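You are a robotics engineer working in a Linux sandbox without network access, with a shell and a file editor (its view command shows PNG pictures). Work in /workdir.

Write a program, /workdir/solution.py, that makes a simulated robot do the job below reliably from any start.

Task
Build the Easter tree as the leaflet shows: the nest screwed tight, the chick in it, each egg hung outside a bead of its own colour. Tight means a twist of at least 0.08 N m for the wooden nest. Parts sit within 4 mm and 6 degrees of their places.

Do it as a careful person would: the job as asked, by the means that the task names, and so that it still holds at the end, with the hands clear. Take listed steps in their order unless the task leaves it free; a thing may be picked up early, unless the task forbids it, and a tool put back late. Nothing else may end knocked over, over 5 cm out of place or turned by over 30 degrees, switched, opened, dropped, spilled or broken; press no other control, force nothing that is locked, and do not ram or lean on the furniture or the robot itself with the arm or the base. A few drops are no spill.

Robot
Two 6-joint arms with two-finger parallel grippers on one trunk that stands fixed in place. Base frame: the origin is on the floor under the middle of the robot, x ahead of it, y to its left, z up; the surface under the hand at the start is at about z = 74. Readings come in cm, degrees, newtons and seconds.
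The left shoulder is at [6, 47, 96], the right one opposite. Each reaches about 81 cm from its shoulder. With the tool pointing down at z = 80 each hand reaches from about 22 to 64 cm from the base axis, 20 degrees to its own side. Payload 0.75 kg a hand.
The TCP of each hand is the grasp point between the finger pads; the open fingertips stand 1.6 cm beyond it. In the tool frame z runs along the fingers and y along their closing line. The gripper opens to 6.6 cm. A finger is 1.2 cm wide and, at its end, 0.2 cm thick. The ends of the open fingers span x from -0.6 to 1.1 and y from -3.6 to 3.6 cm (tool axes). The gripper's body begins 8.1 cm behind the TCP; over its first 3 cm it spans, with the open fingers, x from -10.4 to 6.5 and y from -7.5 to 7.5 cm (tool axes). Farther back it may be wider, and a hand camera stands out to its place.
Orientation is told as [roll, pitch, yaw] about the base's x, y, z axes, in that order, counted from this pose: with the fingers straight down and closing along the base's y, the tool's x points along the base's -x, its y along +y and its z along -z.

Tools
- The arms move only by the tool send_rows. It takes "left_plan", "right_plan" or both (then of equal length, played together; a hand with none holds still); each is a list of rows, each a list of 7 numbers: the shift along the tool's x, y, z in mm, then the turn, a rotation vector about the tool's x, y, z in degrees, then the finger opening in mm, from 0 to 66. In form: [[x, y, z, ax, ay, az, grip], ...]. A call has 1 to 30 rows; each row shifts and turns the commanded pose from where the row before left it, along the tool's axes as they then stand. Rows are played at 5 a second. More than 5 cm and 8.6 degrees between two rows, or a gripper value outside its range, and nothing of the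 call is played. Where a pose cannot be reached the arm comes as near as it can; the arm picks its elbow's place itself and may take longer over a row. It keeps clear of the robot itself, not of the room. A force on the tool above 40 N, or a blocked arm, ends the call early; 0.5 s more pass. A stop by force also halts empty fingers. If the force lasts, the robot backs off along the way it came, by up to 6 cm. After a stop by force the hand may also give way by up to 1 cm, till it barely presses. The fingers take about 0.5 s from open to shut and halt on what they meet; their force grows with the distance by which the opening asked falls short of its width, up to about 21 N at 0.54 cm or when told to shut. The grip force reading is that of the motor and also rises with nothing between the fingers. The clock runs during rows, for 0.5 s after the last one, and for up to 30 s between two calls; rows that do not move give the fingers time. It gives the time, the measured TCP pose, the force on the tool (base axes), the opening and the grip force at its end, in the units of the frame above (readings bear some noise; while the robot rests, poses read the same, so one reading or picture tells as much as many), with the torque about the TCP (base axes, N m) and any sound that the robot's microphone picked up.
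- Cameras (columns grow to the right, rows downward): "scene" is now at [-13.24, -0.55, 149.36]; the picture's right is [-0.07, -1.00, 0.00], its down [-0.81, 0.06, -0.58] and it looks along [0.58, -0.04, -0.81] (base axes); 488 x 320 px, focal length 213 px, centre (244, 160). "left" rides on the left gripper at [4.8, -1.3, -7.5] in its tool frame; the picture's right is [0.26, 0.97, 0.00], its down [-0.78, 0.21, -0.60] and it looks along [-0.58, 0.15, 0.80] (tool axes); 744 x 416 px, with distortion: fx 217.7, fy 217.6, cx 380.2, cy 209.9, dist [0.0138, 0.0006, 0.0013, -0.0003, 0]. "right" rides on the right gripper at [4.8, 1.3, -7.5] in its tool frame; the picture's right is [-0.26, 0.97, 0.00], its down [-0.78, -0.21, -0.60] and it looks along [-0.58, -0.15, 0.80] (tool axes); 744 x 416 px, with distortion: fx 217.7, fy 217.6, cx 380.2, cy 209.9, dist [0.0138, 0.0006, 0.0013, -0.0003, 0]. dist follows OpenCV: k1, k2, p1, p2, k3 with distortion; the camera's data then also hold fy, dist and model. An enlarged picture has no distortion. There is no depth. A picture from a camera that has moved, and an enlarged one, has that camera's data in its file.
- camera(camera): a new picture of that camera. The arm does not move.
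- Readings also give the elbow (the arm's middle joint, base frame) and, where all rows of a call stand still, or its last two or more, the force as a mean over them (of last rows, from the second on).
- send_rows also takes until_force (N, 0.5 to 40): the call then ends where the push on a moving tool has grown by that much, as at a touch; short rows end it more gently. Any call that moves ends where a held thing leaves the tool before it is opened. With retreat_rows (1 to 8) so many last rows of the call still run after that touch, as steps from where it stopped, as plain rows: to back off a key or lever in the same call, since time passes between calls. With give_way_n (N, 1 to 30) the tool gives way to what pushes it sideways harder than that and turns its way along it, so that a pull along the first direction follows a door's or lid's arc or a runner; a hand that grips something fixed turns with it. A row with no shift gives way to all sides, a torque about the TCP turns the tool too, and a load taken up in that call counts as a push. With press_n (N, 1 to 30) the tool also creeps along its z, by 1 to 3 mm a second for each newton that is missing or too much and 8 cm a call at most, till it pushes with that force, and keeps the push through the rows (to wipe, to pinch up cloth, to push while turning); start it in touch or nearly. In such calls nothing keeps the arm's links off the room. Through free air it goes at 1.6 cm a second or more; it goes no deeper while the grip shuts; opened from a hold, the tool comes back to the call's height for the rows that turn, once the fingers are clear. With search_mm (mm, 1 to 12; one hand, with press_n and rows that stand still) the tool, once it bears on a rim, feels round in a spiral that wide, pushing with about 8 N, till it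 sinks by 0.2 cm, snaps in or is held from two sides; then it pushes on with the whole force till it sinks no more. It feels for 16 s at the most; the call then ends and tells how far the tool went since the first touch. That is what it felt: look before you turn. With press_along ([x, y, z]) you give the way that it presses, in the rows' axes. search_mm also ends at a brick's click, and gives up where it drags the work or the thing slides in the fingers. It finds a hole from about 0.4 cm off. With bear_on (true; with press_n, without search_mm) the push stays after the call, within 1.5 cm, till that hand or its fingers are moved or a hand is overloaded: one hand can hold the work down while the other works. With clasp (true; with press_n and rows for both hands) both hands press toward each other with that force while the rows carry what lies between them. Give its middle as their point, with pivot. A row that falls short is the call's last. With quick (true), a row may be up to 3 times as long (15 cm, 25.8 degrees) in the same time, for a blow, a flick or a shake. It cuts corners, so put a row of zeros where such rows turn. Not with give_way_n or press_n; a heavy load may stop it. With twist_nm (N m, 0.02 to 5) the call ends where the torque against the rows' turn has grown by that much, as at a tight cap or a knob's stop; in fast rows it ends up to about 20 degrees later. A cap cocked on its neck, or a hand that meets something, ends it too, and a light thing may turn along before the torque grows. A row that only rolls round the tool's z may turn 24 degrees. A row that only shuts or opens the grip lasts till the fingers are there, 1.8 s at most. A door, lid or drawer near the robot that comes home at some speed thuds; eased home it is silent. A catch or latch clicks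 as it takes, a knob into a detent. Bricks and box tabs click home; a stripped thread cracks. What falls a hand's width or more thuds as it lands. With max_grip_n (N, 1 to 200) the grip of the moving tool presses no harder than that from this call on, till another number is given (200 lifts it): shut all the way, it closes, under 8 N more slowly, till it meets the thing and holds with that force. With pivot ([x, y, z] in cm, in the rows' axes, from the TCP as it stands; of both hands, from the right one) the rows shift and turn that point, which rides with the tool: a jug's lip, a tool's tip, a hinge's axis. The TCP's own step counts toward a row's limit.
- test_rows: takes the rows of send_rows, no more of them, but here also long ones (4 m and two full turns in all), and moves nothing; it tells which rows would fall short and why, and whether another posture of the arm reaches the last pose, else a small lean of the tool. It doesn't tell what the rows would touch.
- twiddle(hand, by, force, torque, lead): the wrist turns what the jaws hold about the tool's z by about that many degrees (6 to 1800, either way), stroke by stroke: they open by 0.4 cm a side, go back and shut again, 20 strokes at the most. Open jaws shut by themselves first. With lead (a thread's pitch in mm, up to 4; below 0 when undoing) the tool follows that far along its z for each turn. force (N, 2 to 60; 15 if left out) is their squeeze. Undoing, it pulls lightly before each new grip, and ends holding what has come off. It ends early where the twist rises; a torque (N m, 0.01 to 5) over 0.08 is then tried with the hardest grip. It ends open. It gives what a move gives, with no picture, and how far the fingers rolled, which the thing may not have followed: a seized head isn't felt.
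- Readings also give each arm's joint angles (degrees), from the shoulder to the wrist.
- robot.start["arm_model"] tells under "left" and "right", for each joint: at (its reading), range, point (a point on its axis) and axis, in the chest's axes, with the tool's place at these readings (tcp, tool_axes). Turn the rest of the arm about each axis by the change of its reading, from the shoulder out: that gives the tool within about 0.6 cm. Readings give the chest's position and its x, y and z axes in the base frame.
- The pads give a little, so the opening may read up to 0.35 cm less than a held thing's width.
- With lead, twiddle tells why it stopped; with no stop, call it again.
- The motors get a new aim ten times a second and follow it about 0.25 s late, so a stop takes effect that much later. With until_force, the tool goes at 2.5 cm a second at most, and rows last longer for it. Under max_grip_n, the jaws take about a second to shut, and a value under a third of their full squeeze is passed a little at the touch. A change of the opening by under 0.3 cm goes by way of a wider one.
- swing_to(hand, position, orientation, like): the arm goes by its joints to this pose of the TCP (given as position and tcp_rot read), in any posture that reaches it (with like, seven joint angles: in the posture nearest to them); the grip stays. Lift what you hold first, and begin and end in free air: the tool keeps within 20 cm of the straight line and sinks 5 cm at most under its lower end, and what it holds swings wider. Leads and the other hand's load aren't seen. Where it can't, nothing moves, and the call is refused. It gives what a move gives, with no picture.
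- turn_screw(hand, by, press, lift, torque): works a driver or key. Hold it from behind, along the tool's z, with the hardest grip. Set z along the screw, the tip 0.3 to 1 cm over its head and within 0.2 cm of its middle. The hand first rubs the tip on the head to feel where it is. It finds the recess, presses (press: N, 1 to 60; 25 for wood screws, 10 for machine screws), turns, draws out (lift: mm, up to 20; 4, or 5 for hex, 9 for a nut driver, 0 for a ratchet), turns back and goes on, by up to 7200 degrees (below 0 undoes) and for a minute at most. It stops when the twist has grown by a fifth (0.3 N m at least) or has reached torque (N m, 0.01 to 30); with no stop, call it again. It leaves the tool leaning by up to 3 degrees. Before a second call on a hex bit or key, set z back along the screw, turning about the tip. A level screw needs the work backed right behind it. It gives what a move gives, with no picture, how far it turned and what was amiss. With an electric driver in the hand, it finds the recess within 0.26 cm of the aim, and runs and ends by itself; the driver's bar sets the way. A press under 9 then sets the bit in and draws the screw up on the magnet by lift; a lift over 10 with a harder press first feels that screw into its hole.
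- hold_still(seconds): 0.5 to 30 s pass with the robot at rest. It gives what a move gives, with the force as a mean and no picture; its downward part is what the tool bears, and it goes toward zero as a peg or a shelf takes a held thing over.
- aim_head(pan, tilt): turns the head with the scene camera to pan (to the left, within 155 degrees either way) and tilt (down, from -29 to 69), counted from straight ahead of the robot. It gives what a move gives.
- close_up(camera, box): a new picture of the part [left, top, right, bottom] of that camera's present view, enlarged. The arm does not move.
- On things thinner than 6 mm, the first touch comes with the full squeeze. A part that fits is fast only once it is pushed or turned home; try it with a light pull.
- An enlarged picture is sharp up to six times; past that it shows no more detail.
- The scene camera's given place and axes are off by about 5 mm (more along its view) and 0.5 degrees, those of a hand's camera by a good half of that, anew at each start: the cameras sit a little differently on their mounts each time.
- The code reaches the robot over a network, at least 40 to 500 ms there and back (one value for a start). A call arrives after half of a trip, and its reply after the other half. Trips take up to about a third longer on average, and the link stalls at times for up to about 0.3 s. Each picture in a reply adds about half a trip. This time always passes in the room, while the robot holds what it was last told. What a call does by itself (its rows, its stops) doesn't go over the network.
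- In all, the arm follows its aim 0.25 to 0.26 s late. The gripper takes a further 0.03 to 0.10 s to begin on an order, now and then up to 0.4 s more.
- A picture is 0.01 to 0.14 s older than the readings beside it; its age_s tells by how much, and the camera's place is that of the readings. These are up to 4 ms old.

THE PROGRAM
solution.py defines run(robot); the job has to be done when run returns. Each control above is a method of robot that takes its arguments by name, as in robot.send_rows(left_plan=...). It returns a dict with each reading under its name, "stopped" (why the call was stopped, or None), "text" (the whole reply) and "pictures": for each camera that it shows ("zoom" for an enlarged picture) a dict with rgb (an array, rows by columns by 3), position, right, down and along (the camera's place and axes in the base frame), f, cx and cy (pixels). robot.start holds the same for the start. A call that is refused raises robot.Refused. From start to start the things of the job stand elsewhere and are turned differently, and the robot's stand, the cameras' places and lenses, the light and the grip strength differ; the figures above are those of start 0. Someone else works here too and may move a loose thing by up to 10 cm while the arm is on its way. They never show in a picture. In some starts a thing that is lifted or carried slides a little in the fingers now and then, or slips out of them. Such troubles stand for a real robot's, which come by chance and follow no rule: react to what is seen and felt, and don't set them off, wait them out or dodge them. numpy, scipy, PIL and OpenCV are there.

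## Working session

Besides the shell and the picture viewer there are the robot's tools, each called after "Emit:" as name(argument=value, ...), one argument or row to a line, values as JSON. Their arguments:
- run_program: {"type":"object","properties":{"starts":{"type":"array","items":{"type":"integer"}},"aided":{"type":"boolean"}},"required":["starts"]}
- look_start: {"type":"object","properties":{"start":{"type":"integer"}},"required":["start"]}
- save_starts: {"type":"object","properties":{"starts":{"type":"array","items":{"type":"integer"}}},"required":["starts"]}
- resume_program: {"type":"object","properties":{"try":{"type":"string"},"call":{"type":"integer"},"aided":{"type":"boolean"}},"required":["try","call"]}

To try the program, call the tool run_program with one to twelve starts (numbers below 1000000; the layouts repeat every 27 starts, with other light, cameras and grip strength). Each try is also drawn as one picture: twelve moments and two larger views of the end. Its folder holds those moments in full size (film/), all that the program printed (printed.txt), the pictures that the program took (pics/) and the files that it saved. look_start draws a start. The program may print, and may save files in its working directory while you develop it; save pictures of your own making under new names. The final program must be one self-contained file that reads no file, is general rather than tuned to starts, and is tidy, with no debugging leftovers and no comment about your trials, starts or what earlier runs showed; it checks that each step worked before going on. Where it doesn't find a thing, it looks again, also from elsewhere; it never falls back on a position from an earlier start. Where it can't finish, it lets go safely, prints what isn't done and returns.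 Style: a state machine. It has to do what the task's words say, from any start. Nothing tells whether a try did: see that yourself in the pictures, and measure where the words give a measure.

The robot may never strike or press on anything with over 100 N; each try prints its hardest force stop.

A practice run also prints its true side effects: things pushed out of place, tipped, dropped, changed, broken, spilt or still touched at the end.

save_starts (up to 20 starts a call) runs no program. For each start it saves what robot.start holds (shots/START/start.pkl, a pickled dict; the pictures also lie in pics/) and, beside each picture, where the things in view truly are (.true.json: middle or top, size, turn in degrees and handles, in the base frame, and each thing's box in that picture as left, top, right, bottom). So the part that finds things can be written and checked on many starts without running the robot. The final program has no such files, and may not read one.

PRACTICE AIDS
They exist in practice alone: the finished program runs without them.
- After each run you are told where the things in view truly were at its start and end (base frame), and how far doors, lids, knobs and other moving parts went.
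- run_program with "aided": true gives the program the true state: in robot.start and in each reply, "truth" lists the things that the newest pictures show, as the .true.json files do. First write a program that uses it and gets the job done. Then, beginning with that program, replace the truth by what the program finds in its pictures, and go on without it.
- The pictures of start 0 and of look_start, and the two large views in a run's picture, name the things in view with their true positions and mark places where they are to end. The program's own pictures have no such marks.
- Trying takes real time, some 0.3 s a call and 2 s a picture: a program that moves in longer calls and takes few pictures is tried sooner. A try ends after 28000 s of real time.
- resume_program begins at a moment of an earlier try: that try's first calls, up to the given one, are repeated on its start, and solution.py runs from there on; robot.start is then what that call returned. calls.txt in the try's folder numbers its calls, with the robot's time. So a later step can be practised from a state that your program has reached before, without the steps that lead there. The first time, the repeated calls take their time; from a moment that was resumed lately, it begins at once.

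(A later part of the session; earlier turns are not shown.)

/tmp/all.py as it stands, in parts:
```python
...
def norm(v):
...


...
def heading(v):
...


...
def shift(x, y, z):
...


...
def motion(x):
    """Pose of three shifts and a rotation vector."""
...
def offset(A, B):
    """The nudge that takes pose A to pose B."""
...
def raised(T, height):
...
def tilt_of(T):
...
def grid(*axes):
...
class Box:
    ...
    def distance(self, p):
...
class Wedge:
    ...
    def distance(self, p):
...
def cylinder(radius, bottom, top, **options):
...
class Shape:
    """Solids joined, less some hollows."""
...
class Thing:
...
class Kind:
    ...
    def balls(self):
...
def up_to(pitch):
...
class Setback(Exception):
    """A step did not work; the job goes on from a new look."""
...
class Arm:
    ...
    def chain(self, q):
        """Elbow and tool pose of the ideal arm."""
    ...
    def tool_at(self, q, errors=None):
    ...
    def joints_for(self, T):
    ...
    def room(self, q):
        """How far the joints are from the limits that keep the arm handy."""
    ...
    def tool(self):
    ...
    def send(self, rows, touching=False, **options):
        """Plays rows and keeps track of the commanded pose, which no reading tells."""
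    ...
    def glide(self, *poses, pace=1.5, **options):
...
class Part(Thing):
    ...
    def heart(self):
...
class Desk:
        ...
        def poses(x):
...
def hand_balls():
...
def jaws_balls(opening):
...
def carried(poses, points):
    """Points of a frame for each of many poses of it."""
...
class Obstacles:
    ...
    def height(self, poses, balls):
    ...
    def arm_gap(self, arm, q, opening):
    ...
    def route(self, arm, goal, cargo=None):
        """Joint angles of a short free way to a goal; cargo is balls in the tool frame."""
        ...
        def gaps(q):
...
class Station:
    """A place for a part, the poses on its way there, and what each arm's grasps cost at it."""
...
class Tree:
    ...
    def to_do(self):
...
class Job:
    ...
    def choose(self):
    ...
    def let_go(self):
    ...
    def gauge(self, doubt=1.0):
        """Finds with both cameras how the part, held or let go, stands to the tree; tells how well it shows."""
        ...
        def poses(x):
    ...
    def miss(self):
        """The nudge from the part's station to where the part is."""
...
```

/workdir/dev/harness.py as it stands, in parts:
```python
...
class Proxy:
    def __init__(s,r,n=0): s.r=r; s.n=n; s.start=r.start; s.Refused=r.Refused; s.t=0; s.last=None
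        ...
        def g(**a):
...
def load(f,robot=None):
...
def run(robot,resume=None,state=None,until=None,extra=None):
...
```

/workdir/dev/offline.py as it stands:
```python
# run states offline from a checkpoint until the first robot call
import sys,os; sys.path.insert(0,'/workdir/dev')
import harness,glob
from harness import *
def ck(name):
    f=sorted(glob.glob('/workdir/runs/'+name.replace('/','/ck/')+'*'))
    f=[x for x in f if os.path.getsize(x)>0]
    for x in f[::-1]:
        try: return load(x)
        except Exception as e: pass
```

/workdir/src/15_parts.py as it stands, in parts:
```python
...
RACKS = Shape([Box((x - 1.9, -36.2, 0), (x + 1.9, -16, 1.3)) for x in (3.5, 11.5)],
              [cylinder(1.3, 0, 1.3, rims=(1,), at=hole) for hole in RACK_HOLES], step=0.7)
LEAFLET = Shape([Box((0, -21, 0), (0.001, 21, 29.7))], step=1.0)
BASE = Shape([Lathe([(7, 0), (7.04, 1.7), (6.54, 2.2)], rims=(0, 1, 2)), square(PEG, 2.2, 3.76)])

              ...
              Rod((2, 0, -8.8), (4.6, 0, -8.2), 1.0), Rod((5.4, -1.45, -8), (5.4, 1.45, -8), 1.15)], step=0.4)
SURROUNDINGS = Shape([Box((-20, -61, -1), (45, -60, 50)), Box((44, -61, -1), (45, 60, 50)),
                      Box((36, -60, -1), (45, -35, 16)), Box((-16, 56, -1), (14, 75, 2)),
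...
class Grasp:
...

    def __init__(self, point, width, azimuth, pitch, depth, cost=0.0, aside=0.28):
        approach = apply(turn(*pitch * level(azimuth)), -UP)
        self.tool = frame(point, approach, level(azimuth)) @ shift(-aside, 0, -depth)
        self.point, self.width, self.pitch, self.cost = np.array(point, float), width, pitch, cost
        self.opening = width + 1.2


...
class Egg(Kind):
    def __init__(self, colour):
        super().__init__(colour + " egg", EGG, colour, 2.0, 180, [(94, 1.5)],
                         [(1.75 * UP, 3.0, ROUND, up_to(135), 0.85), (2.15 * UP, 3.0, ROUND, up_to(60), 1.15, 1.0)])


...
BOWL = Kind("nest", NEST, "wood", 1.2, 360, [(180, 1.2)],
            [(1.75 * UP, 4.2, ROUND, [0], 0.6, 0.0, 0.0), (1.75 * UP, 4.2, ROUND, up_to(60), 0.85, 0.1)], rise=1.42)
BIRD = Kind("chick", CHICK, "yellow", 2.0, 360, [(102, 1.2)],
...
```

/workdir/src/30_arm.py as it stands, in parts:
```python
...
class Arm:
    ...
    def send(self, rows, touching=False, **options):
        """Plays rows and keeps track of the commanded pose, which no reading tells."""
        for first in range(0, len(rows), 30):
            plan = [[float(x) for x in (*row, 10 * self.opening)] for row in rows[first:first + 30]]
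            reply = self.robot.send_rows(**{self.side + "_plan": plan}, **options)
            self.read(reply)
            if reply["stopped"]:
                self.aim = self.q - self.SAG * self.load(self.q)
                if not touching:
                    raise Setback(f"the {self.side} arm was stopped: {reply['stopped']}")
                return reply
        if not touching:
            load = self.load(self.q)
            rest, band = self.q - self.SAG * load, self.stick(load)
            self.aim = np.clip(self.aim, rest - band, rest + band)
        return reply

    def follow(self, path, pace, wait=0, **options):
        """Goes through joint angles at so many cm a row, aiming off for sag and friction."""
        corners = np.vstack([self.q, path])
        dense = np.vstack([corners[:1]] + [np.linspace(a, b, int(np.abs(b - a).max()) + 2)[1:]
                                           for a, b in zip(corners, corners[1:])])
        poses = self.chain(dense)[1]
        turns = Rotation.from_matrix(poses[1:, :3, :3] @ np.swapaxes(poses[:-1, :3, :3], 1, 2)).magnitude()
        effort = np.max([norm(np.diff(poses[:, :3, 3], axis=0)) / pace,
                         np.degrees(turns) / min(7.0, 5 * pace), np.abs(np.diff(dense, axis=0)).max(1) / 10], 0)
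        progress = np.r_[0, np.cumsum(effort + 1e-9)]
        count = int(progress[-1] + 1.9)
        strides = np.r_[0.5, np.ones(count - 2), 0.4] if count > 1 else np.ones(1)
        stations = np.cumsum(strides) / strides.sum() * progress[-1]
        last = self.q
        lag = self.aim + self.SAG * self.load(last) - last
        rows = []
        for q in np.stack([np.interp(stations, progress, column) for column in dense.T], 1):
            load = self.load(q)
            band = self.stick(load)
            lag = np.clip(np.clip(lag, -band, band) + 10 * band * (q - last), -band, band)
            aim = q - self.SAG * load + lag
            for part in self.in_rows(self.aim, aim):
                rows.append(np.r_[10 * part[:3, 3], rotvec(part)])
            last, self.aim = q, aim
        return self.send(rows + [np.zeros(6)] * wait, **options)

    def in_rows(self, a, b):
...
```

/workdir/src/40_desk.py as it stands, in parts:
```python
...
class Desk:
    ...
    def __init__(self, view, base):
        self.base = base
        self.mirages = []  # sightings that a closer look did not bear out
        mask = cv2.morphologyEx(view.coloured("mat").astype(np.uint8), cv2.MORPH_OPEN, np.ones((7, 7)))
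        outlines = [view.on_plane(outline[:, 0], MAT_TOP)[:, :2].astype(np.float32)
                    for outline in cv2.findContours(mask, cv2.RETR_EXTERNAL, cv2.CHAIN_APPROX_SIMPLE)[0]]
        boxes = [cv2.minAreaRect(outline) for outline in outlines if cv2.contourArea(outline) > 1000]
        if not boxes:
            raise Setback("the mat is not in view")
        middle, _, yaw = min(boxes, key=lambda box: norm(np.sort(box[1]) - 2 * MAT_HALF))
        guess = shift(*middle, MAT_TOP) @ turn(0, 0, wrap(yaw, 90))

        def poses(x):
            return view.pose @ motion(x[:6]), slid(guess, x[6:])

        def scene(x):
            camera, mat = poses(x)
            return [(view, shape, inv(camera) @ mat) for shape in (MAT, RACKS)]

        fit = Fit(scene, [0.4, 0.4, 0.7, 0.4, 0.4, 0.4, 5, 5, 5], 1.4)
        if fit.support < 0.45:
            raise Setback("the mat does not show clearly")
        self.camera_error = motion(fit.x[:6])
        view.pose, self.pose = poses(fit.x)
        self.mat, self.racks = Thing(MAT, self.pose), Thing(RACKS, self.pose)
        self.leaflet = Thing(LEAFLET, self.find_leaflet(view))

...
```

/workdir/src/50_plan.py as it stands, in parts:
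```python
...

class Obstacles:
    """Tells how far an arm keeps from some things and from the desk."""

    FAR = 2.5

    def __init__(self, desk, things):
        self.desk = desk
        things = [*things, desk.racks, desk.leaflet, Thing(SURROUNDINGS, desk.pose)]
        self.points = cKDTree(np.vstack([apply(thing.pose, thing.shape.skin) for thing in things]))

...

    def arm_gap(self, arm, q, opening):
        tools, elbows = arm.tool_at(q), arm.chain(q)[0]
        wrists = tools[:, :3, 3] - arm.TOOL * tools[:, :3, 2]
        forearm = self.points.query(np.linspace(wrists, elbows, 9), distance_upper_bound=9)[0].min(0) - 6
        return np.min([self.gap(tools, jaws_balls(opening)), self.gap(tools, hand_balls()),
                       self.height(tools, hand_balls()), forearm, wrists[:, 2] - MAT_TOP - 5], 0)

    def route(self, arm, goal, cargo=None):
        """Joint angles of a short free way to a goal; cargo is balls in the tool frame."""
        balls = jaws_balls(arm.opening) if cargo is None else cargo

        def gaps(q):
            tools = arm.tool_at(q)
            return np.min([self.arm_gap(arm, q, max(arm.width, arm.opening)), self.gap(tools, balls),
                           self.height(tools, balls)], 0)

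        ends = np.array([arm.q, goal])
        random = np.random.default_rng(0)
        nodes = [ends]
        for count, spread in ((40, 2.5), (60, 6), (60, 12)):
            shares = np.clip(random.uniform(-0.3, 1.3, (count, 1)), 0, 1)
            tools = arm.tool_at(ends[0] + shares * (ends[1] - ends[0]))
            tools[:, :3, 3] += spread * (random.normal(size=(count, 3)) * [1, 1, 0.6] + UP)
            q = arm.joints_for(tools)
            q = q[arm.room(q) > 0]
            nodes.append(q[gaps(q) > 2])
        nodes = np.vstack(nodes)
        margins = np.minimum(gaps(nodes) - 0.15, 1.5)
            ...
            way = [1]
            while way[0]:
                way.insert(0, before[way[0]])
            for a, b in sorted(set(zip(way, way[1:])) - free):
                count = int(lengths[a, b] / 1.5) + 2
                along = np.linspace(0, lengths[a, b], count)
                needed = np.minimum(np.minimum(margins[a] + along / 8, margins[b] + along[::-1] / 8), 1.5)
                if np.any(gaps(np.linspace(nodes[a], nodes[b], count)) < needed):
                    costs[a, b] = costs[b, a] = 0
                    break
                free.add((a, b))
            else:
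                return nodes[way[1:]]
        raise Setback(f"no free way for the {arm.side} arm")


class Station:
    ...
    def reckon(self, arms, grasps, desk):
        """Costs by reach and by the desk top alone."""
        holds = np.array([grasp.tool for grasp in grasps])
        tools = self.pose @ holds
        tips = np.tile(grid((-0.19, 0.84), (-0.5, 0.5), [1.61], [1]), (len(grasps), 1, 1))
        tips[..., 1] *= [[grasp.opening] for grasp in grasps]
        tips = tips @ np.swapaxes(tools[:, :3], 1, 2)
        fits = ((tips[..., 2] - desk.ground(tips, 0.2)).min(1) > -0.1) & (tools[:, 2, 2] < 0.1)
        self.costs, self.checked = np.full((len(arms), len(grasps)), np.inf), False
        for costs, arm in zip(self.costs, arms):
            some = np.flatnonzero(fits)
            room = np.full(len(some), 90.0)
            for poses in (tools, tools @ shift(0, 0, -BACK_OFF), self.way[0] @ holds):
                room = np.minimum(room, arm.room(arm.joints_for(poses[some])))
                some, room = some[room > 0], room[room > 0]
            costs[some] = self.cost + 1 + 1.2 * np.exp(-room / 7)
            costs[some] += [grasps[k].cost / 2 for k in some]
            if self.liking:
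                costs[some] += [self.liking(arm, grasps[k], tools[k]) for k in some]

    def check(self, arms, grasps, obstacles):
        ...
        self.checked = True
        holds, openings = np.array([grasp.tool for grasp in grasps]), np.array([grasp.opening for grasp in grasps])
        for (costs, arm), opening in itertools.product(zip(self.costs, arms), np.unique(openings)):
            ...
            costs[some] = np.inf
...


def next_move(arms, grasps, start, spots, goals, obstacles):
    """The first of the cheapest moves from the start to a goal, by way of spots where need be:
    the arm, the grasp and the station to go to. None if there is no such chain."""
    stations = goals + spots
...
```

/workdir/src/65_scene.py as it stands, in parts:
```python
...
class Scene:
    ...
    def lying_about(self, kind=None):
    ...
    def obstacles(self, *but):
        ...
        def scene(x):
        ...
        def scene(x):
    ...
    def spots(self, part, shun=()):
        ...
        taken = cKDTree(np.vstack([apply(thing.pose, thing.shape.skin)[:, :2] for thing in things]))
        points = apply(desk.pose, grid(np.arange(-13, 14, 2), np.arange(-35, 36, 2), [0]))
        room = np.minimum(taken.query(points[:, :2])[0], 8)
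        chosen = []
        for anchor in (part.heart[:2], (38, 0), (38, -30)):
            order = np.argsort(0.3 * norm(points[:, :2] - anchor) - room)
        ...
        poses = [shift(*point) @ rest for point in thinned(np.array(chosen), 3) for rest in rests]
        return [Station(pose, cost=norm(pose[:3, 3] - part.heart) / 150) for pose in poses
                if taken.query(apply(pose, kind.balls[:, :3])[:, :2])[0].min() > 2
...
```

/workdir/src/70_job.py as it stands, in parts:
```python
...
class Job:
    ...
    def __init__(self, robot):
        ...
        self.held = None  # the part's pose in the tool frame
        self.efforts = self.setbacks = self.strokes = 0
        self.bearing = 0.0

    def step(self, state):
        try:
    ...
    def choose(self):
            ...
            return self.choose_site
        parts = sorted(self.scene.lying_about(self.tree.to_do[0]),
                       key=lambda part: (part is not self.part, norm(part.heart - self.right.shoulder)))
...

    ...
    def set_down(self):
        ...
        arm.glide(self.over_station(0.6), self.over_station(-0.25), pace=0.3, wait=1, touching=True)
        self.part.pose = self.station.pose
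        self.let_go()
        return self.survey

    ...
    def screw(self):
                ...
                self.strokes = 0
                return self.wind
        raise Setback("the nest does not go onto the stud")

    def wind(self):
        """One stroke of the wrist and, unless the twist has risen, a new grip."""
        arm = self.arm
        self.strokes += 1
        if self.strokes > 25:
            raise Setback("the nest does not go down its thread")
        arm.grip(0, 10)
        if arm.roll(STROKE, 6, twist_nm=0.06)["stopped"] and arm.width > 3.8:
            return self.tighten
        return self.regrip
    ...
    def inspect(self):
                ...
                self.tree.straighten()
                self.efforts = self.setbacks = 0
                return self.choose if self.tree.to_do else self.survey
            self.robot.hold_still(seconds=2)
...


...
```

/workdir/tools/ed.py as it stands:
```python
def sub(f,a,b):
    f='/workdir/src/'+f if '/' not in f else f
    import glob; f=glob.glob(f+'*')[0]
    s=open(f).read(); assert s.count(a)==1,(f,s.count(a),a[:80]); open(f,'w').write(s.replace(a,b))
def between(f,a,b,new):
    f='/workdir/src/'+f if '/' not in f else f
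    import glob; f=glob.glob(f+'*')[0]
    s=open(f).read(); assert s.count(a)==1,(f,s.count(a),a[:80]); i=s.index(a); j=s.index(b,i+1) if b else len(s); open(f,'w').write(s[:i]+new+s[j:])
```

```bash
cd /workdir && python3 - <<'E'
import sys; sys.path.insert(0,'tools')
from ed import *
sub('15', """              [cylinder(1.3, 0, 1.3, rims=(1,), at=hole) for hole in RACK_HOLES], step=0.7)
""", """              [cylinder(1.3, 0, 1.3, rims=(1,), at=hole) for hole in RACK_HOLES], step=0.7)
RACK_BLOCKS = Shape(RACKS.solids, step=0.15)
""")
sub('15', """SURROUNDINGS = Shape(""", """PLATFORM = Box((-24, -60.5, 0), (18, 60.5, 83.3))
SURROUNDINGS = Shape(""")
sub('15', """    def __init__(self, point, width, azimuth, pitch, depth, cost=0.0, aside=0.28):""",
 """    def __init__(self, point, width, azimuth, pitch, depth, cost=0.0, spare=1.2, aside=0.28):""")
sub('15', "self.opening = width + 1.2", "self.opening = width + spare")
sub('15', "ROUND, [0], 0.6, 0.0, 0.0)", "ROUND, [0], 0.6, 0.0, 1.2, 0.0)")
sub('15', """[(1.75 * UP, 3.0, ROUND, up_to(135), 0.85), (2.15 * UP, 3.0, ROUND, up_to(60), 1.15, 1.0)])""",
 """[(1.75 * UP, 3.0, ROUND, up_to(135), 0.85),
                          (1.85 * UP, 3.0, ROUND, up_to(120), 1.25, 1.5, 0.8)])""")
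sub('50', """things = [*things, desk.racks, desk.leaflet, Thing(SURROUNDINGS, desk.pose)]""",
 """things = [*things, desk.leaflet, Thing(RACK_BLOCKS, desk.pose), Thing(SURROUNDINGS, desk.pose)]""")
between('50', "    def arm_gap(", "    def route(", '''    def arm_gap(self, arm, q, opening):
        tools, elbows = arm.tool_at(q), arm.chain(q)[0]
        wrists = tools[:, :3, 3] - arm.TOOL * tools[:, :3, 2]
        forearm = self.points.query(np.linspace(wrists, elbows, 9), distance_upper_bound=9)[0].min(0) - 6
        return np.min([self.gap(tools, jaws_balls(opening)) + 0.15, self.gap(tools, hand_balls()), forearm,
                       self.height(tools, hand_balls()), wrists[:, 2] - MAT_TOP - 5, platform_gap(arm, q)], 0)

''')
sub('50', '''class Obstacles:
''', '''def platform_gap(arm, q):
    """How far an arm keeps from the platform that it stands on."""
    (elbows, tools), balls = arm.chain(q), hand_balls()
    forearm = np.linspace(tools[:, :3, 3] - arm.TOOL * tools[:, :3, 2], elbows, 5)
    return np.minimum((PLATFORM.distance(carried(tools, balls)) - balls[:, 3]).min(-1) - 0.7,
                      PLATFORM.distance(forearm).min(0) - 7)


class Obstacles:
''')
between('50', "        holds, openings = np.array([grasp.tool for grasp in grasps]), np.array([grasp.opening", "\n\ndef next_move", '''        holds = np.array([grasp.tool for grasp in grasps])
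        widths = np.array([(grasp.opening, grasp.width) for grasp in grasps])
        for (costs, arm), (opening, shut) in itertools.product(zip(self.costs, arms), np.unique(widths, axis=0)):
            some = np.flatnonzero(np.isfinite(costs) & (widths[:, 0] == opening))
            gap, before = np.full(len(some), obstacles.FAR), costs.copy()
            costs[some] = np.inf
            stops = [(self.pose, back, opening) for back in (0, 0.6, 1.5, 3, 5, BACK_OFF)]
            for pose, back, width in stops + [(pose, 0, shut) for pose in self.way]:
                if len(some):
                    q = arm.joints_for(pose @ holds[some] @ shift(0, 0, -back))
                    gap = np.minimum(gap, obstacles.arm_gap(arm, q, width))
                    some, gap = some[gap > 0], gap[gap > 0]
            costs[some] = before[some] + 5 * np.exp(-gap / 0.3)
''')
sub('50', '''                    costs[a, b] = costs[b, a] = 0
''', '''                    costs[a, b] = costs[b, a] = 0
                    costs[:, [a, b]] += costs[:, [a, b]] > 0
''')
sub('50', '''        random = np.random.default_rng(0)
        nodes = [ends]
        for count, spread in ((40, 2.5), (60, 6), (60, 12)):''', '''        random = np.random.default_rng()
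        nodes = [ends, [arm.rest]]
        for count, spread in ((50, 2.5), (70, 6), (70, 12)):''')
sub('30', '''        return self.send(rows + [np.zeros(6)] * wait, **options)
''', '''        reply = self.send(rows + [np.zeros(6)] * wait, **options)
        if not options.get("touching") and norm(offset(self.chain(self.q)[1], poses[-1]) / np.repeat([1.5, 6], 3)) > 1:
            raise Setback(f"the {self.side} arm fell short")
        return reply
''')
sub('30', '''            if reply["stopped"]:
                self.aim = self.q - self.SAG * self.load(self.q)
                if not touching:''', '''            if reply["stopped"] or "out of reach" in reply["text"]:
                self.aim = self.q - self.SAG * self.load(self.q)
            if reply["stopped"]:
                if not touching:''')
sub('40', "        self.camera_error = motion(fit.x[:6])\n", "")
sub('65', "grid(np.arange(-13, 14, 2), np.arange(-35, 36, 2), [0])", "grid(np.arange(-11, 14, 2), np.arange(-35, 36, 2), [0])")
sub('65', "for anchor in (part.heart[:2], (38, 0), (38, -30)):", "for anchor in (part.heart[:2], (42, 0), (42, -32)):")
sub('65', "return [Station(pose, cost=norm(pose[:3, 3] - part.heart) / 150) for pose in poses",
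 "return [Station(pose, cost=norm(pose[:3, 3] - part.heart) / 150 + max(40 - pose[0, 3], 0) / 30) for pose in poses")
sub('70', '''        self.part.pose = self.station.pose
        self.let_go()
        return self.survey''', '''        if self.miss()[2] > 0.6 or norm(self.miss()[3:5]) > 5:
            raise Setback(f"the {self.part.kind.name} does not get down onto the mat")
        self.part.pose = self.station.pose
        self.let_go()
        return self.survey''')
# nest half on
sub('70', '''        parts = sorted(self.scene.lying_about(self.tree.to_do[0]),''', '''        if self.strokes and self.part.pose is not None:
            return self.return_to_nest
        parts = sorted(self.scene.lying_about(self.tree.to_do[0]),''')
sub('70', '''                self.strokes = 0
                return self.wind
        raise Setback("the nest does not go onto the stud")
''', '''                return self.wind
        raise Setback("the nest does not go onto the stud")

    def return_to_nest(self):
        """Gets the open fingers round the nest again when it is already on its thread."""
        arm = self.arm
        arm.opening = self.grasp.opening
        self.go(arm, self.station.pose @ self.grasp.tool @ shift(0, 0, -4))
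        self.gauge()
        arm.glide(self.station.pose @ self.grasp.tool)
        return self.regrip
''')
sub('70', "                self.efforts = self.setbacks = 0\n", "                self.efforts = self.setbacks = self.strokes = 0\n")
E
tools/lint; cat > dev/t_route.py <<'E'
import sys; sys.path.insert(0,'/workdir/dev')
from offline import *
job,n=load(glob.glob('/workdir/runs/027_start1/ck/0734*approach')[0])
a=job.arm; q=a.joints_for(job.part.pose@job.grasp.tool@shift(0,0,-7)); O=job.scene.obstacles()
print(O.arm_gap(a,np.array([a.q,q]),4.2))
for k in range(4):
    t=time.time()
    try: print(len(O.route(a,q)),round(time.time()-t,1))
    except Setback as e: print(e)
for c in('0614','0808','0831','1004'):
    job,n=load(glob.glob(f'/workdir/runs/027_start1/ck/{c}*choose')[0]); t=time.time(); s=job.choose()
    T=job.station.pose@job.grasp.tool; T0=job.part.pose@job.grasp.tool
    print(s.__name__,'op%.1f p%d tool h%d t%d -> %s %s t%d tool h%d t%d'%(job.grasp.opening,job.grasp.pitch,heading(T0[:3,2]),180-tilt_of(T0),job.station.action,np.round(job.station.pose[:2,3]),tilt_of(job.station.pose),heading(T[:3,2]),180-tilt_of(T)),job.scene.obstacles(job.part).arm_gap(job.arm,job.arm.joints_for(T0[None]),job.grasp.opening),round(time.time()-t,1))
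E
python3 dev/t_route.py
```

```text
[2.5 2.5]
3 8.4
3 11.3
3 4.1
no free way for the right arm
return_to_nest op3.3 p-15 tool h46 t14 -> nestle [ 45. -18.] t0 tool h46 t14 [1.53] 0.0
return_to_nest op4.2 p30 tool h72 t30 -> set_down [ 43. -27.] t0 tool h72 t30 [1.91] 0.0
return_to_nest op4.2 p-45 tool h-128 t82 -> hang [50. -8.] t23 tool h-31 t59 [-6.14] 0.0
return_to_nest op4.2 p75 tool h-38 t23 -> set_down [ 33. -27.] t98 tool h-38 t23 [2.07] 0.0
```

```bash
cd /workdir && python3 - <<'E'
import sys; sys.path.insert(0,'tools')
from ed import *
between('50', "        ends = np.array([arm.q, goal])", "\n\nclass Station", '''        for scattered in (0, 40, 80):
            nodes = waypoints(arm, goal, scattered)
            way = shortest_way(arm, np.vstack([arm.q, goal, nodes[gaps(nodes) > 2]]), gaps)
            if way is not None:
                return way
        raise Setback(f"no free way for the {arm.side} arm")


def waypoints(arm, goal, scattered):
    """Joint angles above the straight way to a goal, drawn back toward the rest posture, and scattered round it."""
    random = np.random.default_rng()
    straight = np.linspace(arm.q, goal, 4)
    nodes = [straight + share * (arm.rest - straight) * [0, 1, 1, 1, 1, 0] for share in (0.25, 0.5, 0.75, 1)]
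    tools = [raised(arm.tool_at(straight), height) for height in (4, 9, 16)]
    tools.append(arm.tool_at(straight) @ shift(0, 0, -5))
    for spread in (2.5, 6, 12):
        shares = np.clip(random.uniform(-0.5, 1.5, (scattered, 1)), 0, 1)
        tools.append(arm.tool_at(arm.q + shares * (goal - arm.q)))
        tools[-1][:, :3, 3] += spread * (random.normal(size=(scattered, 3)) * [1, 1, 0.6] + UP)
    nodes = np.vstack(nodes + [arm.joints_for(np.vstack(tools))])
    return nodes[arm.room(nodes) > 0]


def shortest_way(arm, nodes, gaps):
    """A way from the first node to the second that keeps its gaps; legs are checked as they are needed."""
    margins = np.minimum(gaps(nodes) - 0.15, 1.5)
    places = arm.tool_at(nodes)[:, :3, 3]
    lengths = norm(places[:, None] - places) + 0.2 * norm(nodes[:, None] - nodes) + 3
    costs, free = lengths.copy(), set()
    for _ in range(300):
        before = dijkstra(costs, indices=0, return_predecessors=True)[1]
        if before[1] < 0:
            break
        way = [1]
        while way[0]:
            way.insert(0, before[way[0]])
        for a, b in sorted(set(zip(way, way[1:])) - free):
            count = int(lengths[a, b] / 1.5) + 2
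            along, q = np.linspace(0, lengths[a, b], count), np.linspace(nodes[a], nodes[b], count)
            needed = np.minimum(np.minimum(margins[a] + along / 8, margins[b] + along[::-1] / 8), 1.5)
            if np.any(gaps(q[::5]) < needed[::5]) or np.any(gaps(q) < needed):
                costs[a, b] = costs[b, a] = 0
                costs[:, [a, b]] += 2 * (costs[:, [a, b]] > 0)
                break
            free.add((a, b))
        else:
            return nodes[way[1:]]
    return None
''')
E
sed -i 's/t=time.time(); s=job.choose()/t=time.time(); job.strokes=0; s=job.choose()/' dev/t_route.py; tools/lint; python3 dev/t_route.py
```

```text
[2.5 2.5]
3 0.3
3 0.3
3 0.3
3 0.3
approach op3.8 p45 tool h89 t44 -> hang [ 33. -14.] t11 tool h83 t46 [0.48] 5.5
approach op4.2 p15 tool h173 t14 -> set_down [ 34. -44.] t0 tool h120 t14 [0.72] 13.0
approach op3.8 p-105 tool h61 t8 -> set_down [ 35. -38.] t98 tool h91 t8 [0.08] 24.1
approach op4.2 p-90 tool h-55 t9 -> set_down [39. -5.] t98 tool h-55 t9 [1.19] 19.5
```

```bash
cd /workdir && cat > /tmp/p.py <<'E'
import sys; sys.path.insert(0,'/workdir/dev')
from offline import *
import cProfile,pstats
job,n=load(glob.glob(f'/workdir/runs/027_start1/ck/0831*choose')[0]); job.strokes=0; job.choose()
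cProfile.run('job.choose()','/tmp/prof'); pstats.Stats('/tmp/prof').sort_stats('cumtime').print_stats(16)
E
OMP_NUM_THREADS=1 python3 /tmp/p.py | tail -20 | cut -c1-130
```

```text
   ncalls  tottime  percall  cumtime  percall filename:lineno(function)
        1    0.000    0.000   22.874   22.874 {built-in method builtins.exec}
        1    0.000    0.000   22.874   22.874 <string>:1(<module>)
        1    0.000    0.000   22.874   22.874 /workdir/src/70_job.py:116(choose)
        1    0.000    0.000   22.873   22.873 /workdir/src/70_job.py:144(move_for)
        1    0.131    0.131   22.852   22.852 /workdir/src/50_plan.py:174(next_move)
      132    0.114    0.001   22.210    0.168 /workdir/src/50_plan.py:156(check)
     2400    1.014    0.000   21.299    0.009 /workdir/src/50_plan.py:54(arm_gap)
     4800   17.461    0.004   17.821    0.004 /workdir/src/50_plan.py:46(gap)
     2400    0.048    0.000    1.047    0.000 /workdir/src/50_plan.py:28(platform_gap)
     3306    0.046    0.000    0.825    0.000 /workdir/src/30_arm.py:86(joints_for)
     7428    0.268    0.000    0.724    0.000 /workdir/src/30_arm.py:52(chain)
    52984    0.700    0.000    0.700    0.000 {method 'reduce' of 'numpy.ufunc' objects}
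     2400    0.020    0.000    0.628    0.000 /workdir/src/50_plan.py:50(height)
     2551    0.036    0.000    0.552    0.000 /workdir/src/40_desk.py:62(ground)
    12439    0.008    0.000    0.523    0.000 {method 'max' of 'numpy.ndarray' objects}
     2695    0.087    0.000    0.519    0.000 /workdir/src/40_desk.py:54(beyond_mat)
```

```bash
cd /workdir && cat > /tmp/p.py <<'E'
import sys; sys.path.insert(0,'/workdir/dev')
from offline import *
job,n=load(glob.glob(f'/workdir/runs/027_start1/ck/0831*choose')[0]); job.strokes=0
Q=[]; g=Obstacles.gap
def gap(s,poses,balls): Q.append((s,poses,balls)); return g(s,poses,balls)
Obstacles.gap=gap; job.choose(); Q=Q[::13]; O=Q[0][0]; pts=O.points.data; print(len(pts),sum(len(p)*len(b) for _,p,b in Q))
ref=None
for kw,eps in(({},0),({'balanced_tree':False,'compact_nodes':False},0),({'balanced_tree':False},0),({'balanced_tree':False,'compact_nodes':False,'leafsize':48},0),({'balanced_tree':False,'compact_nodes':False,'leafsize':32},.2)):
    t=time.time(); T=cKDTree(pts,**kw); t1=time.time()
    r=np.concatenate([np.minimum((T.query(carried(p,b),eps=eps,distance_upper_bound=b[:,3].max()+2.5)[0]-b[:,3]).min(-1),2.5) for _,p,b in Q]); ref=r if ref is None else ref
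    print(kw,eps,round(t1-t,2),round(time.time()-t1,2),np.abs(r-ref).max().round(2))
E
OMP_NUM_THREADS=1 python3 /tmp/p.py
```

```text
14597 1127487
{} 0 0.0 1.54 0.0
{'balanced_tree': False, 'compact_nodes': False} 0 0.0 0.5 0.0
{'balanced_tree': False} 0 0.0 1.37 0.0
{'balanced_tree': False, 'compact_nodes': False, 'leafsize': 48} 0 0.0 0.48 0.0
{'balanced_tree': False, 'compact_nodes': False, 'leafsize': 32} 0.2 0.0 0.39 0.29
```

Emit:
run_program(
  starts=[1,3,6,9,10,15],
)

```text
start 1: the program ran to its end; ended at 1399 s after 919 calls; force stops 0; side effects: none; picture: runs/029_start1/film.png
truly, at the start (base frame, cm): long trunk piece middle [42.4, 8.5, 79.2], turned -19.0 degrees; longest branch middle [27.7, -2.0, 75.7], turned -90.0 degrees; hanging egg middle [32.1, -14.6, 77.7], turned -92.0 degrees; short trunk piece middle [48.5, 9.6, 77.7], turned -177.0 degrees; long branch middle [27.7, -32.0, 75.7], turned -90.0 degrees; hanging egg middle [47.6, -45.4, 77.7], turned 140.0 degrees; hanging egg middle [30.7, -47.7, 77.7], turned -53.0 degrees; short trunk piece middle [43.5, -1.8, 77.7], turned -5.0 degrees; short branch middle [34.0, -2.0, 75.7], turned -90.0 degrees; hanging egg middle [50.2, -61.0, 77.1], turned 9.0 degrees; hanging egg middle [39.4, -52.4, 77.7], turned 167.0 degrees; studded trunk piece middle [33.4, 17.7, 77.3], turned -88.0 degrees; shortest branch middle [34.0, -32.0, 75.7], turned -90.0 degrees; hanging egg middle [59.2, -60.1, 77.1], turned 8.0 degrees; hanging egg middle [58.4, -51.1, 77.1], turned -130.0 degrees; wooden chick middle [55.5, 18.1, 76.8], turned 166.0 degrees
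truly, at the end (base frame, cm): long trunk piece middle [45.0, -17.8, 81.4], turned 73.0 degrees; longest branch middle [45.0, -17.8, 84.4], turned -18.0 degrees; hanging egg middle [33.9, -14.1, 81.3], turned -102.0 degrees; hanging egg middle [56.1, -21.4, 81.3], turned 77.0 degrees; short trunk piece middle [45.0, -17.8, 92.2], turned -108.0 degrees; long branch middle [45.0, -17.8, 89.0], turned 72.0 degrees; hanging egg middle [47.9, -8.7, 85.9], turned 161.0 degrees; hanging egg middle [42.0, -26.8, 85.9], turned 141.0 degrees; short trunk piece middle [45.0, -17.8, 87.6], turned 72.0 degrees; short branch middle [45.0, -17.8, 93.5], turned -20.0 degrees; hanging egg middle [51.8, -20.3, 90.5], turned -106.0 degrees; hanging egg middle [38.5, -15.4, 90.5], turned 72.0 degrees; studded trunk piece middle [45.0, -17.8, 96.4], turned -107.0 degrees; shortest branch middle [45.0, -17.8, 98.1], turned -106.0 degrees; hanging egg middle [46.4, -12.8, 95.1], turned -8.0 degrees; hanging egg middle [43.5, -22.8, 95.1], turned -21.0 degrees

start 3: the program ran to its end; ended at 1509 s after 1014 calls; force stops 0; side effects: none; picture: runs/029_start3/film.png
truly, at the start (base frame, cm): long trunk piece middle [45.9, 10.9, 79.2], turned -57.0 degrees; longest branch middle [27.7, -7.0, 75.7], turned -90.0 degrees; hanging egg middle [32.0, -67.1, 77.1], turned 122.0 degrees; hanging egg middle [54.5, -62.3, 77.1], turned -32.0 degrees; short trunk piece middle [44.9, 2.8, 77.7], turned 33.0 degrees; long branch middle [27.7, -37.0, 75.7], turned -90.0 degrees; hanging egg middle [39.6, -65.2, 77.1], turned -141.0 degrees; hanging egg middle [52.2, -36.2, 77.7], turned 128.0 degrees; short trunk piece middle [56.0, 23.6, 77.1], turned -74.0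 degrees; short branch middle [34.0, -7.0, 75.7], turned -90.0 degrees; hanging egg middle [37.7, -56.7, 77.7], turned 112.0 degrees; studded trunk piece middle [50.8, 4.7, 77.3], turned -19.0 degrees; shortest branch middle [34.0, -37.0, 75.7], turned -90.0 degrees; hanging egg middle [62.5, -48.8, 75.3], turned 126.0 degrees; hanging egg middle [32.3, -53.4, 77.7], turned -124.0 degrees; wooden chick middle [31.5, 10.8, 76.8], turned 99.0 degrees
truly, at the end (base frame, cm): long trunk piece middle [45.9, -22.4, 81.4], turned -23.0 degrees; longest branch middle [45.9, -22.4, 84.4], turned -25.0 degrees; hanging egg middle [35.4, -17.4, 81.3], turned 70.0 degrees; hanging egg middle [56.5, -27.3, 81.3], turned 63.0 degrees; short trunk piece middle [45.9, -22.3, 87.6], turned 65.0 degrees; long branch middle [45.9, -22.3, 88.9], turned 63.0 degrees; hanging egg middle [41.5, -30.9, 85.9], turned 144.0 degrees; hanging egg middle [50.3, -13.7, 85.9], turned 136.0 degrees; short trunk piece middle [45.9, -22.3, 92.2], turned -114.0 degrees; short branch middle [45.9, -22.3, 93.5], turned -26.0 degrees; hanging egg middle [39.4, -19.2, 90.5], turned -112.0 degrees; hanging egg middle [52.3, -25.4, 90.5], turned -115.0 degrees; studded trunk piece middle [45.9, -22.3, 96.4], turned 67.0 degrees; shortest branch middle [45.9, -22.4, 98.1], turned -113.0 degrees; hanging egg middle [48.0, -17.6, 95.1], turned 157.0 degrees; hanging egg middle [43.9, -27.0, 95.1], turned 159.0 degrees

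start 6: the program ran to its end; ended at 1339 s after 1090 calls; force stops 0; side effects: none; picture: runs/029_start6/film.png
truly, at the start (base frame, cm): long trunk piece middle [47.3, 13.8, 79.2], turned 176.0 degrees; longest branch middle [37.1, 10.1, 75.7], turned -97.0 degrees; hanging egg middle [71.2, -49.7, 77.1], turned 82.0 degrees; short trunk piece middle [68.9, 20.2, 77.4], turned 128.0 degrees; long branch middle [37.7, -32.0, 75.7], turned -90.0 degrees; hanging egg middle [60.5, -63.5, 77.1], turned 9.0 degrees; hanging egg middle [37.7, -11.1, 77.7], turned 5.0 degrees; short trunk piece middle [59.9, -2.9, 77.7], turned 74.0 degrees; short branch middle [44.0, -2.0, 75.7], turned -90.0 degrees; hanging egg middle [50.3, -33.3, 77.7], turned -6.0 degrees; hanging egg middle [41.2, -52.0, 77.7], turned -13.0 degrees; studded trunk piece middle [56.3, 14.9, 77.3], turned -20.0 degrees; shortest branch middle [44.0, -32.0, 75.7], turned -90.0 degrees; hanging egg middle [63.6, -31.5, 77.7], turned 90.0 degrees; hanging egg middle [44.3, -45.8, 77.7], turned 43.0 degrees; wooden chick middle [49.9, -2.3, 76.8], turned 78.0 degrees
truly, at the end (base frame, cm): long trunk piece middle [47.1, -20.2, 81.4], turned -110.0 degrees; longest branch middle [47.1, -20.2, 84.4], turned -22.0 degrees; hanging egg middle [36.3, -15.9, 81.3], turned -128.0 degrees; hanging egg middle [57.9, -24.5, 81.3], turned -115.0 degrees; short trunk piece middle [47.1, -20.2, 92.2], turned -110.0 degrees; long branch middle [47.1, -20.2, 89.0], turned 67.0 degrees; hanging egg middle [50.9, -11.4, 85.9], turned -23.0 degrees; hanging egg middle [43.3, -29.0, 85.9], turned 153.0 degrees; short trunk piece middle [47.1, -20.2, 87.6], turned 68.0 degrees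; short branch middle [47.1, -20.2, 93.5], turned -23.0 degrees; hanging egg middle [53.8, -23.0, 90.5], turned -109.0 degrees; hanging egg middle [40.6, -17.5, 90.5], turned -114.0 degrees; studded trunk piece middle [47.1, -20.2, 96.4], turned -19.0 degrees; shortest branch middle [47.1, -20.2, 98.1], turned -110.0 degrees; hanging egg middle [48.9, -15.2, 95.1], turned -21.0 degrees; hanging egg middle [45.3, -25.1, 95.1], turned -21.0 degrees

start 9: the program ran to its end; ended at 388 s after 299 calls; force stops 0; side effects: none; picture: runs/029_start9/film.png
truly, at the start (base frame, cm): long trunk piece middle [40.4, 7.7, 79.2], turned 149.0 degrees; longest branch middle [32.7, -7.0, 75.7], turned -90.0 degrees; hanging egg middle [41.9, -56.5, 77.7], turned -137.0 degrees; hanging egg middle [51.4, -35.2, 77.7], turned 98.0 degrees; short trunk piece middle [66.5, 9.2, 75.6], turned 92.0 degrees; long branch middle [32.7, -37.0, 75.7], turned -90.0 degrees; hanging egg middle [38.4, -48.0, 77.7], turned 180.0 degrees; hanging egg middle [71.6, -53.3, 77.1], turned -16.0 degrees; short trunk piece middle [41.9, 13.7, 77.7], turned -67.0 degrees; short branch middle [39.0, -7.0, 75.7], turned -90.0 degrees; hanging egg middle [58.5, -64.8, 77.1], turned -83.0 degrees; hanging egg middle [33.9, -65.6, 77.1], turned -79.0 degrees; studded trunk piece middle [65.6, 14.7, 76.7], turned 111.0 degrees; shortest branch middle [39.0, -37.0, 75.7], turned -90.0 degrees; hanging egg middle [61.2, -46.6, 77.7], turned 105.0 degrees; hanging egg middle [57.8, -36.5, 77.7], turned 78.0 degrees
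truly, at the end (base frame, cm): long trunk piece middle [49.0, -23.2, 81.4], turned 156.0 degrees; longest branch middle [49.0, -23.2, 84.4], turned -24.0 degrees; hanging egg middle [41.9, -56.5, 77.7], turned -137.0 degrees; hanging egg middle [51.4, -35.2, 77.7], turned 98.0 degrees; short trunk piece middle [66.5, 9.2, 75.6], turned 92.0 degrees; long branch middle [49.0, -23.2, 89.0], turned 68.0 degrees; hanging egg middle [38.4, -48.0, 77.7], turned 180.0 degrees; hanging egg middle [71.6, -53.3, 77.1], turned -16.0 degrees; short trunk piece middle [49.0, -23.2, 87.6], turned -23.0 degrees; short branch middle [39.0, -7.0, 75.7], turned -90.0 degrees; hanging egg middle [58.5, -64.8, 77.1], turned -83.0 degrees; hanging egg middle [33.9, -65.6, 77.1], turned -79.0 degrees; studded trunk piece middle [65.6, 14.7, 76.7], turned 111.0 degrees; shortest branch middle [39.0, -37.0, 75.7], turned -90.0 degrees; hanging egg middle [61.2, -46.6, 77.7], turned 105.0 degrees; wooden chick middle [46.0, 2.4, 76.8], turned 0.0 degrees

start 10: the program ran to its end; ended at 1680 s after 1074 calls; force stops 0; side effects: none; picture: runs/029_start10/film.png
truly, at the start (base frame, cm): long trunk piece middle [40.1, 32.4, 75.6], turned -178.0 degrees; longest branch middle [27.7, 3.0, 75.7], turned -90.0 degrees; hanging egg middle [41.4, -57.6, 75.3], turned 21.0 degrees; hanging egg middle [44.0, -40.8, 77.8], turned -90.0 degrees; short trunk piece middle [30.3, 21.1, 77.7], turned -7.0 degrees; long branch middle [27.7, -27.0, 75.7], turned -90.0 degrees; hanging egg middle [62.0, -47.5, 77.1], turned 142.0 degrees; hanging egg middle [28.1, -42.1, 77.7], turned 0.0 degrees; short trunk piece middle [37.9, 21.9, 77.7], turned 175.0 degrees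; short branch middle [34.0, 3.0, 75.7], turned -90.0 degrees; hanging egg middle [33.5, -49.8, 77.7], turned 1.0 degrees; studded trunk piece middle [40.6, 4.2, 77.3], turned -34.0 degrees; shortest branch middle [36.8, -34.2, 75.7], turned -75.0 degrees; hanging egg middle [48.2, -57.1, 75.3], turned 178.0 degrees; hanging egg middle [48.0, -29.4, 77.7], turned -108.0 degrees; wooden chick middle [46.7, 14.3, 76.8], turned -57.0 degrees
truly, at the end (base frame, cm): long trunk piece middle [42.1, -14.9, 81.4], turned 168.0 degrees; longest branch middle [42.1, -14.8, 84.4], turned -12.0 degrees; hanging egg middle [53.5, -17.2, 81.3], turned 93.0 degrees; hanging egg middle [30.7, -12.5, 81.3], turned 80.0 degrees; short trunk piece middle [42.1, -14.8, 87.6], turned -12.0 degrees; long branch middle [42.1, -14.8, 88.9], turned -104.0 degrees; hanging egg middle [37.2, -44.9, 77.7], turned -31.0 degrees; hanging egg middle [39.9, -24.1, 85.9], turned 150.0 degrees; short trunk piece middle [42.1, -14.8, 92.2], turned 170.0 degrees; short branch middle [42.1, -14.8, 93.5], turned -11.0 degrees; hanging egg middle [50.7, -58.8, 77.1], turned 66.0 degrees; hanging egg middle [33.5, -49.8, 77.7], turned 1.0 degrees; studded trunk piece middle [42.1, -14.8, 96.4], turned 82.0 degrees; shortest branch middle [42.1, -14.8, 98.1], turned -100.0 degrees; hanging egg middle [48.2, -57.1, 75.3], turned 178.0 degrees; hanging egg middle [48.0, -29.4, 77.7], turned -108.0 degrees

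start 15: the program ran to its end; ended at 2454 s after 1544 calls; force stops 0; side effects: none; picture: runs/029_start15/film.png
truly, at the start (base frame, cm): long trunk piece middle [37.3, -12.0, 79.2], turned 7.0 degrees; longest branch middle [35.6, 6.0, 75.7], turned -84.0 degrees; hanging egg middle [41.3, -43.9, 77.7], turned 30.0 degrees; hanging egg middle [73.3, -48.8, 75.4], turned -125.0 degrees; short trunk piece middle [43.8, 18.5, 77.7], turned 120.0 degrees; long branch middle [37.7, -27.0, 75.7], turned -90.0 degrees; hanging egg middle [57.8, -45.9, 77.7], turned 134.0 degrees; hanging egg middle [49.4, -34.7, 77.7], turned -53.0 degrees; short trunk piece middle [43.8, 9.5, 77.7], turned 27.0 degrees; short branch middle [57.6, 6.2, 75.7], turned 143.0 degrees; hanging egg middle [47.8, -48.8, 77.7], turned 109.0 degrees; studded trunk piece middle [46.3, 32.6, 76.7], turned 55.0 degrees; shortest branch middle [44.0, -27.0, 75.7], turned -90.0 degrees; hanging egg middle [57.3, -54.1, 77.1], turned -140.0 degrees; hanging egg middle [51.4, -25.7, 77.7], turned -66.0 degrees; wooden chick middle [71.7, 20.4, 75.2], turned -58.0 degrees
truly, at the end (base frame, cm): long trunk piece middle [45.9, -16.6, 81.4], turned -16.0 degrees; longest branch middle [46.0, -16.6, 84.4], turned -16.0 degrees; hanging egg middle [41.3, -43.9, 77.7], turned 29.0 degrees; hanging egg middle [73.3, -48.8, 75.4], turned -125.0 degrees; short trunk piece middle [45.9, -16.5, 92.2], turned 165.0 degrees; long branch middle [45.9, -16.5, 89.0], turned 75.0 degrees; hanging egg middle [57.8, -45.9, 77.7], turned 134.0 degrees; hanging egg middle [49.4, -34.7, 77.7], turned -53.0 degrees; short trunk piece middle [45.9, -16.6, 87.6], turned 74.0 degrees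; short branch middle [45.9, -16.5, 93.5], turned 165.0 degrees; hanging egg middle [72.8, -38.2, 77.1], turned -167.0 degrees; hanging egg middle [47.8, -48.8, 77.7], turned 109.0 degrees; studded trunk piece middle [45.9, -16.5, 96.4], turned 76.0 degrees; shortest branch middle [45.9, -16.6, 98.1], turned -104.0 degrees; hanging egg middle [57.3, -54.1, 77.1], turned -140.0 degrees; hanging egg middle [51.4, -25.7, 77.7], turned -66.0 degrees
```

```bash
cd /workdir; sort -k2 -n /tmp/mon.txt | head -2; awk 'NR%25==0' /tmp/mon.txt; tools/bk r029; tools/sm 029 6
```

```text
029_start1 ['919 END built 18'] t=1395 cpu=151 appr 24 down 4 att 12 search 0 room 0
      732 !! no free way for the right arm
029_start3 ['1014 END built 18'] t=1506 cpu=182 appr 29 down 7 att 13 search 0 room 0
      734 !! no free way for the right arm
      765 !! the right arm fell short
029_start6 ['1090 END built 18'] t=1338 cpu=177 appr 34 down 11 att 14 search 0 room 0
      481 !! the nest is not where it was seen
      773 !! no free way for the right arm
      1012 !! no free way for the right arm
      1037 !! no free way for the right arm
029_start9 ['299 END built 4'] t=387 cpu=80 appr 8 down 0 att 4 search 6 room 7
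      246 !! the fingers missed the short trunk piece
      262 !! the short trunk piece is not where it was seen
      272 !! the short trunk piece is not where it was seen
029_start10 ['1074 END built 12'] t=1678 cpu=144 appr 22 down 4 att 19 search 4 room 0
      325 !! the short trunk piece is not where it was seen
      803 !! the pink egg is not where it was seen
      821 !! the pink egg is not where it was seen
      950 !! the pink egg is nowhere in view
      1074 !! the pink egg is nowhere in view
029_start15 ['1544 END built 8'] t=2452 cpu=183 appr 13 down 4 att 14 search 12 room 13sort: cannot read: /tmp/mon.txt: No such file or directory
awk: fatal: cannot open file `/tmp/mon.txt' for reading: No such file or directory
```

```bash
cd /workdir && awk '$1>=226' runs/029_start9/log.txt | grep -v "CHOOSE\|RECOVER\|SURVEY" | cut -c1-170 | head -42; echo; grep -n "find" runs/029_start15/log.txt | head -1 | cut -c1-900;  grep -B6 -A12 -m1 MAKE_ROOM runs/029_start15/log.txt | cut -c1-170
```

```text
228    fit orient sup 0.73 n 733 [0.6 0.9 0.7] [ 0.1  -0.03  0.01 -0.03  0.07  0.07]
230    find short trunk piece NONE
233    fit orient sup 0.76 n 726 [0.8 0.9 0.7] [-0.01 -0.02  0.03  0.06 -0.    0.07]
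235    find short trunk piece [ 28. -10.] t80 m11
235 APPROACH t=296 cpu=53 right short trunk piece at [ 28. -10.] t80 w3.2 p-90 tool h140 t12 -> seat [ 49. -24.] t0 tool h-8 t89
237    fit orient sup 0.95 n 91 [1. 0. 0.] [-0.03  0.01  0.03  0.02  0.02 -0.01]
238    fit locate short trunk piece sup 0.43 [ 0.    0.08 -0.27  0.58  7.84 -0.19]
238    fit locate short trunk piece sup 0.43 [ 0.    0.    0.    1.29  0.   -0.4 ]
238 TAKE t=301 cpu=53 
240    fit locate short trunk piece sup 0.44 [-0.01 -0.15 -0.38 13.52 14.11 -6.16]
246 !! Setback: the fingers missed the short trunk piece
253    fit has_gone short trunk piece sup 0.05 [ 0.02  0.06  0.    2.12 -0.15  0.72]
253    find short trunk piece [66.  8.] t88 m10
253 MAKE_ROOM t=318 cpu=57 
253 SEARCH t=318 cpu=57 
256    fit orient sup 0.67 n 604 [0.6 0.  0.7] [-0.14  0.12  0.05 -0.08  0.08  0.12]
258    find short trunk piece [28.  6.] t78 m9
258 APPROACH t=329 cpu=59 left short trunk piece at [28.  6.] t78 w3.2 p90 tool h178 t11 -> set_down [35. 10.] t78 tool h-91 t11
261    fit orient sup 0.41 n 400 [0.7 0.  0.2] [ 0.08  0.02  0.03  0.04  0.05 -0.11]
262    fit locate short trunk piece sup 0.09 [-0.23 -0.31 -0.09  0.03  4.04 -2.51]
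262    fit locate short trunk piece sup 0.12 [-0.15 -0.   -0.2  -1.48  5.58  0.36]
262 !! Setback: the short trunk piece is not where it was seen
269    find short trunk piece [65.  8.] t11 m7
269 APPROACH t=343 cpu=64 left short trunk piece at [65.  8.] t11 w1.4 p30 tool h-31 t32 -> set_down [41. 10.] t0 tool h-90 t30
271    fit orient sup 0.82 n 133 [0.8 0.  0.9] [ 0.23 -0.28  0.14 -0.32  0.24 -0.16]
272    fit locate short trunk piece sup 0.11 [ 0.09  0.54 -0.01  3.59 -3.6  -2.17]
272    fit locate short trunk piece sup 0.16 [-0.29  0.17 -0.05  3.2   2.62  1.56]
272 !! Setback: the short trunk piece is not where it was seen
279    find short trunk piece [66.  8.] t88 m10
279 MAKE_ROOM t=359 cpu=68 
279 SEARCH t=359 cpu=69 
282    fit orient sup 0.76 n 439 [0.8 0.  0.7] [ 0.08 -0.12  0.04 -0.21  0.32 -0.07]
284    find short trunk piece [66.  9.] t89 m11
284 MAKE_ROOM t=370 cpu=71 
284 SEARCH t=370 cpu=72 
287    fit orient sup 0.78 n 489 [0.8 0.  0.7] [ 0.05 -0.02 -0.02 -0.14  0.21 -0.01]
289    find short trunk piece [65.  9.] t91 m11
289 MAKE_ROOM t=376 cpu=74 
289 SEARCH t=376 cpu=74 
292    fit orient sup 0.75 n 570 [0.7 0.  0.8] [ 0.08  0.03 -0.02 -0.13  0.1   0.13]
294    find short trunk piece [65.  9.] t89 m10
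294 MAKE_ROOM t=382 cpu=77 

5:36    find base [ 56. -12.] t0 m58
508    fit gauge sup 0.68 n 930 [0.5 0.4 0.7 0.8 0.7 0.7 0.5 0.9 0.5 0.8 0.7 0.9] [-0.01 -0.02  0.06 -0.02 -0.    0.09  0.   -0.    0.01 -0.03 -0.09 -0.06 -0.    0.01  0.
508    push [ 0.05  0.02 -0.02  0.18 -0.07  0.36] [8.8 5.3 2.9]
511 INSPECT t=768 cpu=78 
513    fit gauge sup 0.70 n 1089 [0.5 0.  0.8 0.8 0.6 0.7 0.7 0.9 0.2 0.8 0.7 0.9] [ 0.02 -0.04  0.07  0.13  0.02 -0.01  0.08  0.05  0.02  0.94  0.09  0.15  0.03 -0.01  0
513    inspect 0.69 [-0.   -0.02 -0.01 -0.14 -0.64 -0.25]
513 CHOOSE t=768 cpu=78 
513 MAKE_ROOM t=768 cpu=79 
513 SEARCH t=768 cpu=79 
516    fit orient sup 0.56 n 874 [0.6 0.2 0.7] [0.1  0.01 0.06 0.2  0.06 0.05]
517    find nest NONE
520    fit orient sup 0.73 n 722 [0.7 0.8 0.7] [ 0.02  0.01  0.1   0.16 -0.08  0.01]
521    find nest NONE
525    fit orient sup 0.79 n 728 [0.7 0.8 0.8] [0.08 0.03 0.04 0.22 0.37 0.11]
527    find nest NONE
530    fit orient sup 0.73 n 807 [0.8 0.6 0.8] [ 0.    0.02  0.02  0.1  -0.    0.06]
532    find nest NONE
535    fit orient sup 0.68 n 658 [0.8 0.9 0.4] [ 0.05 -0.   -0.01  0.23  0.09  0.13]
537    find nest NONE
541    fit orient sup 0.69 n 519 [0.7 0.  0.7] [ 0.15  0.05  0.06 -0.2   0.02  0.04]
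```

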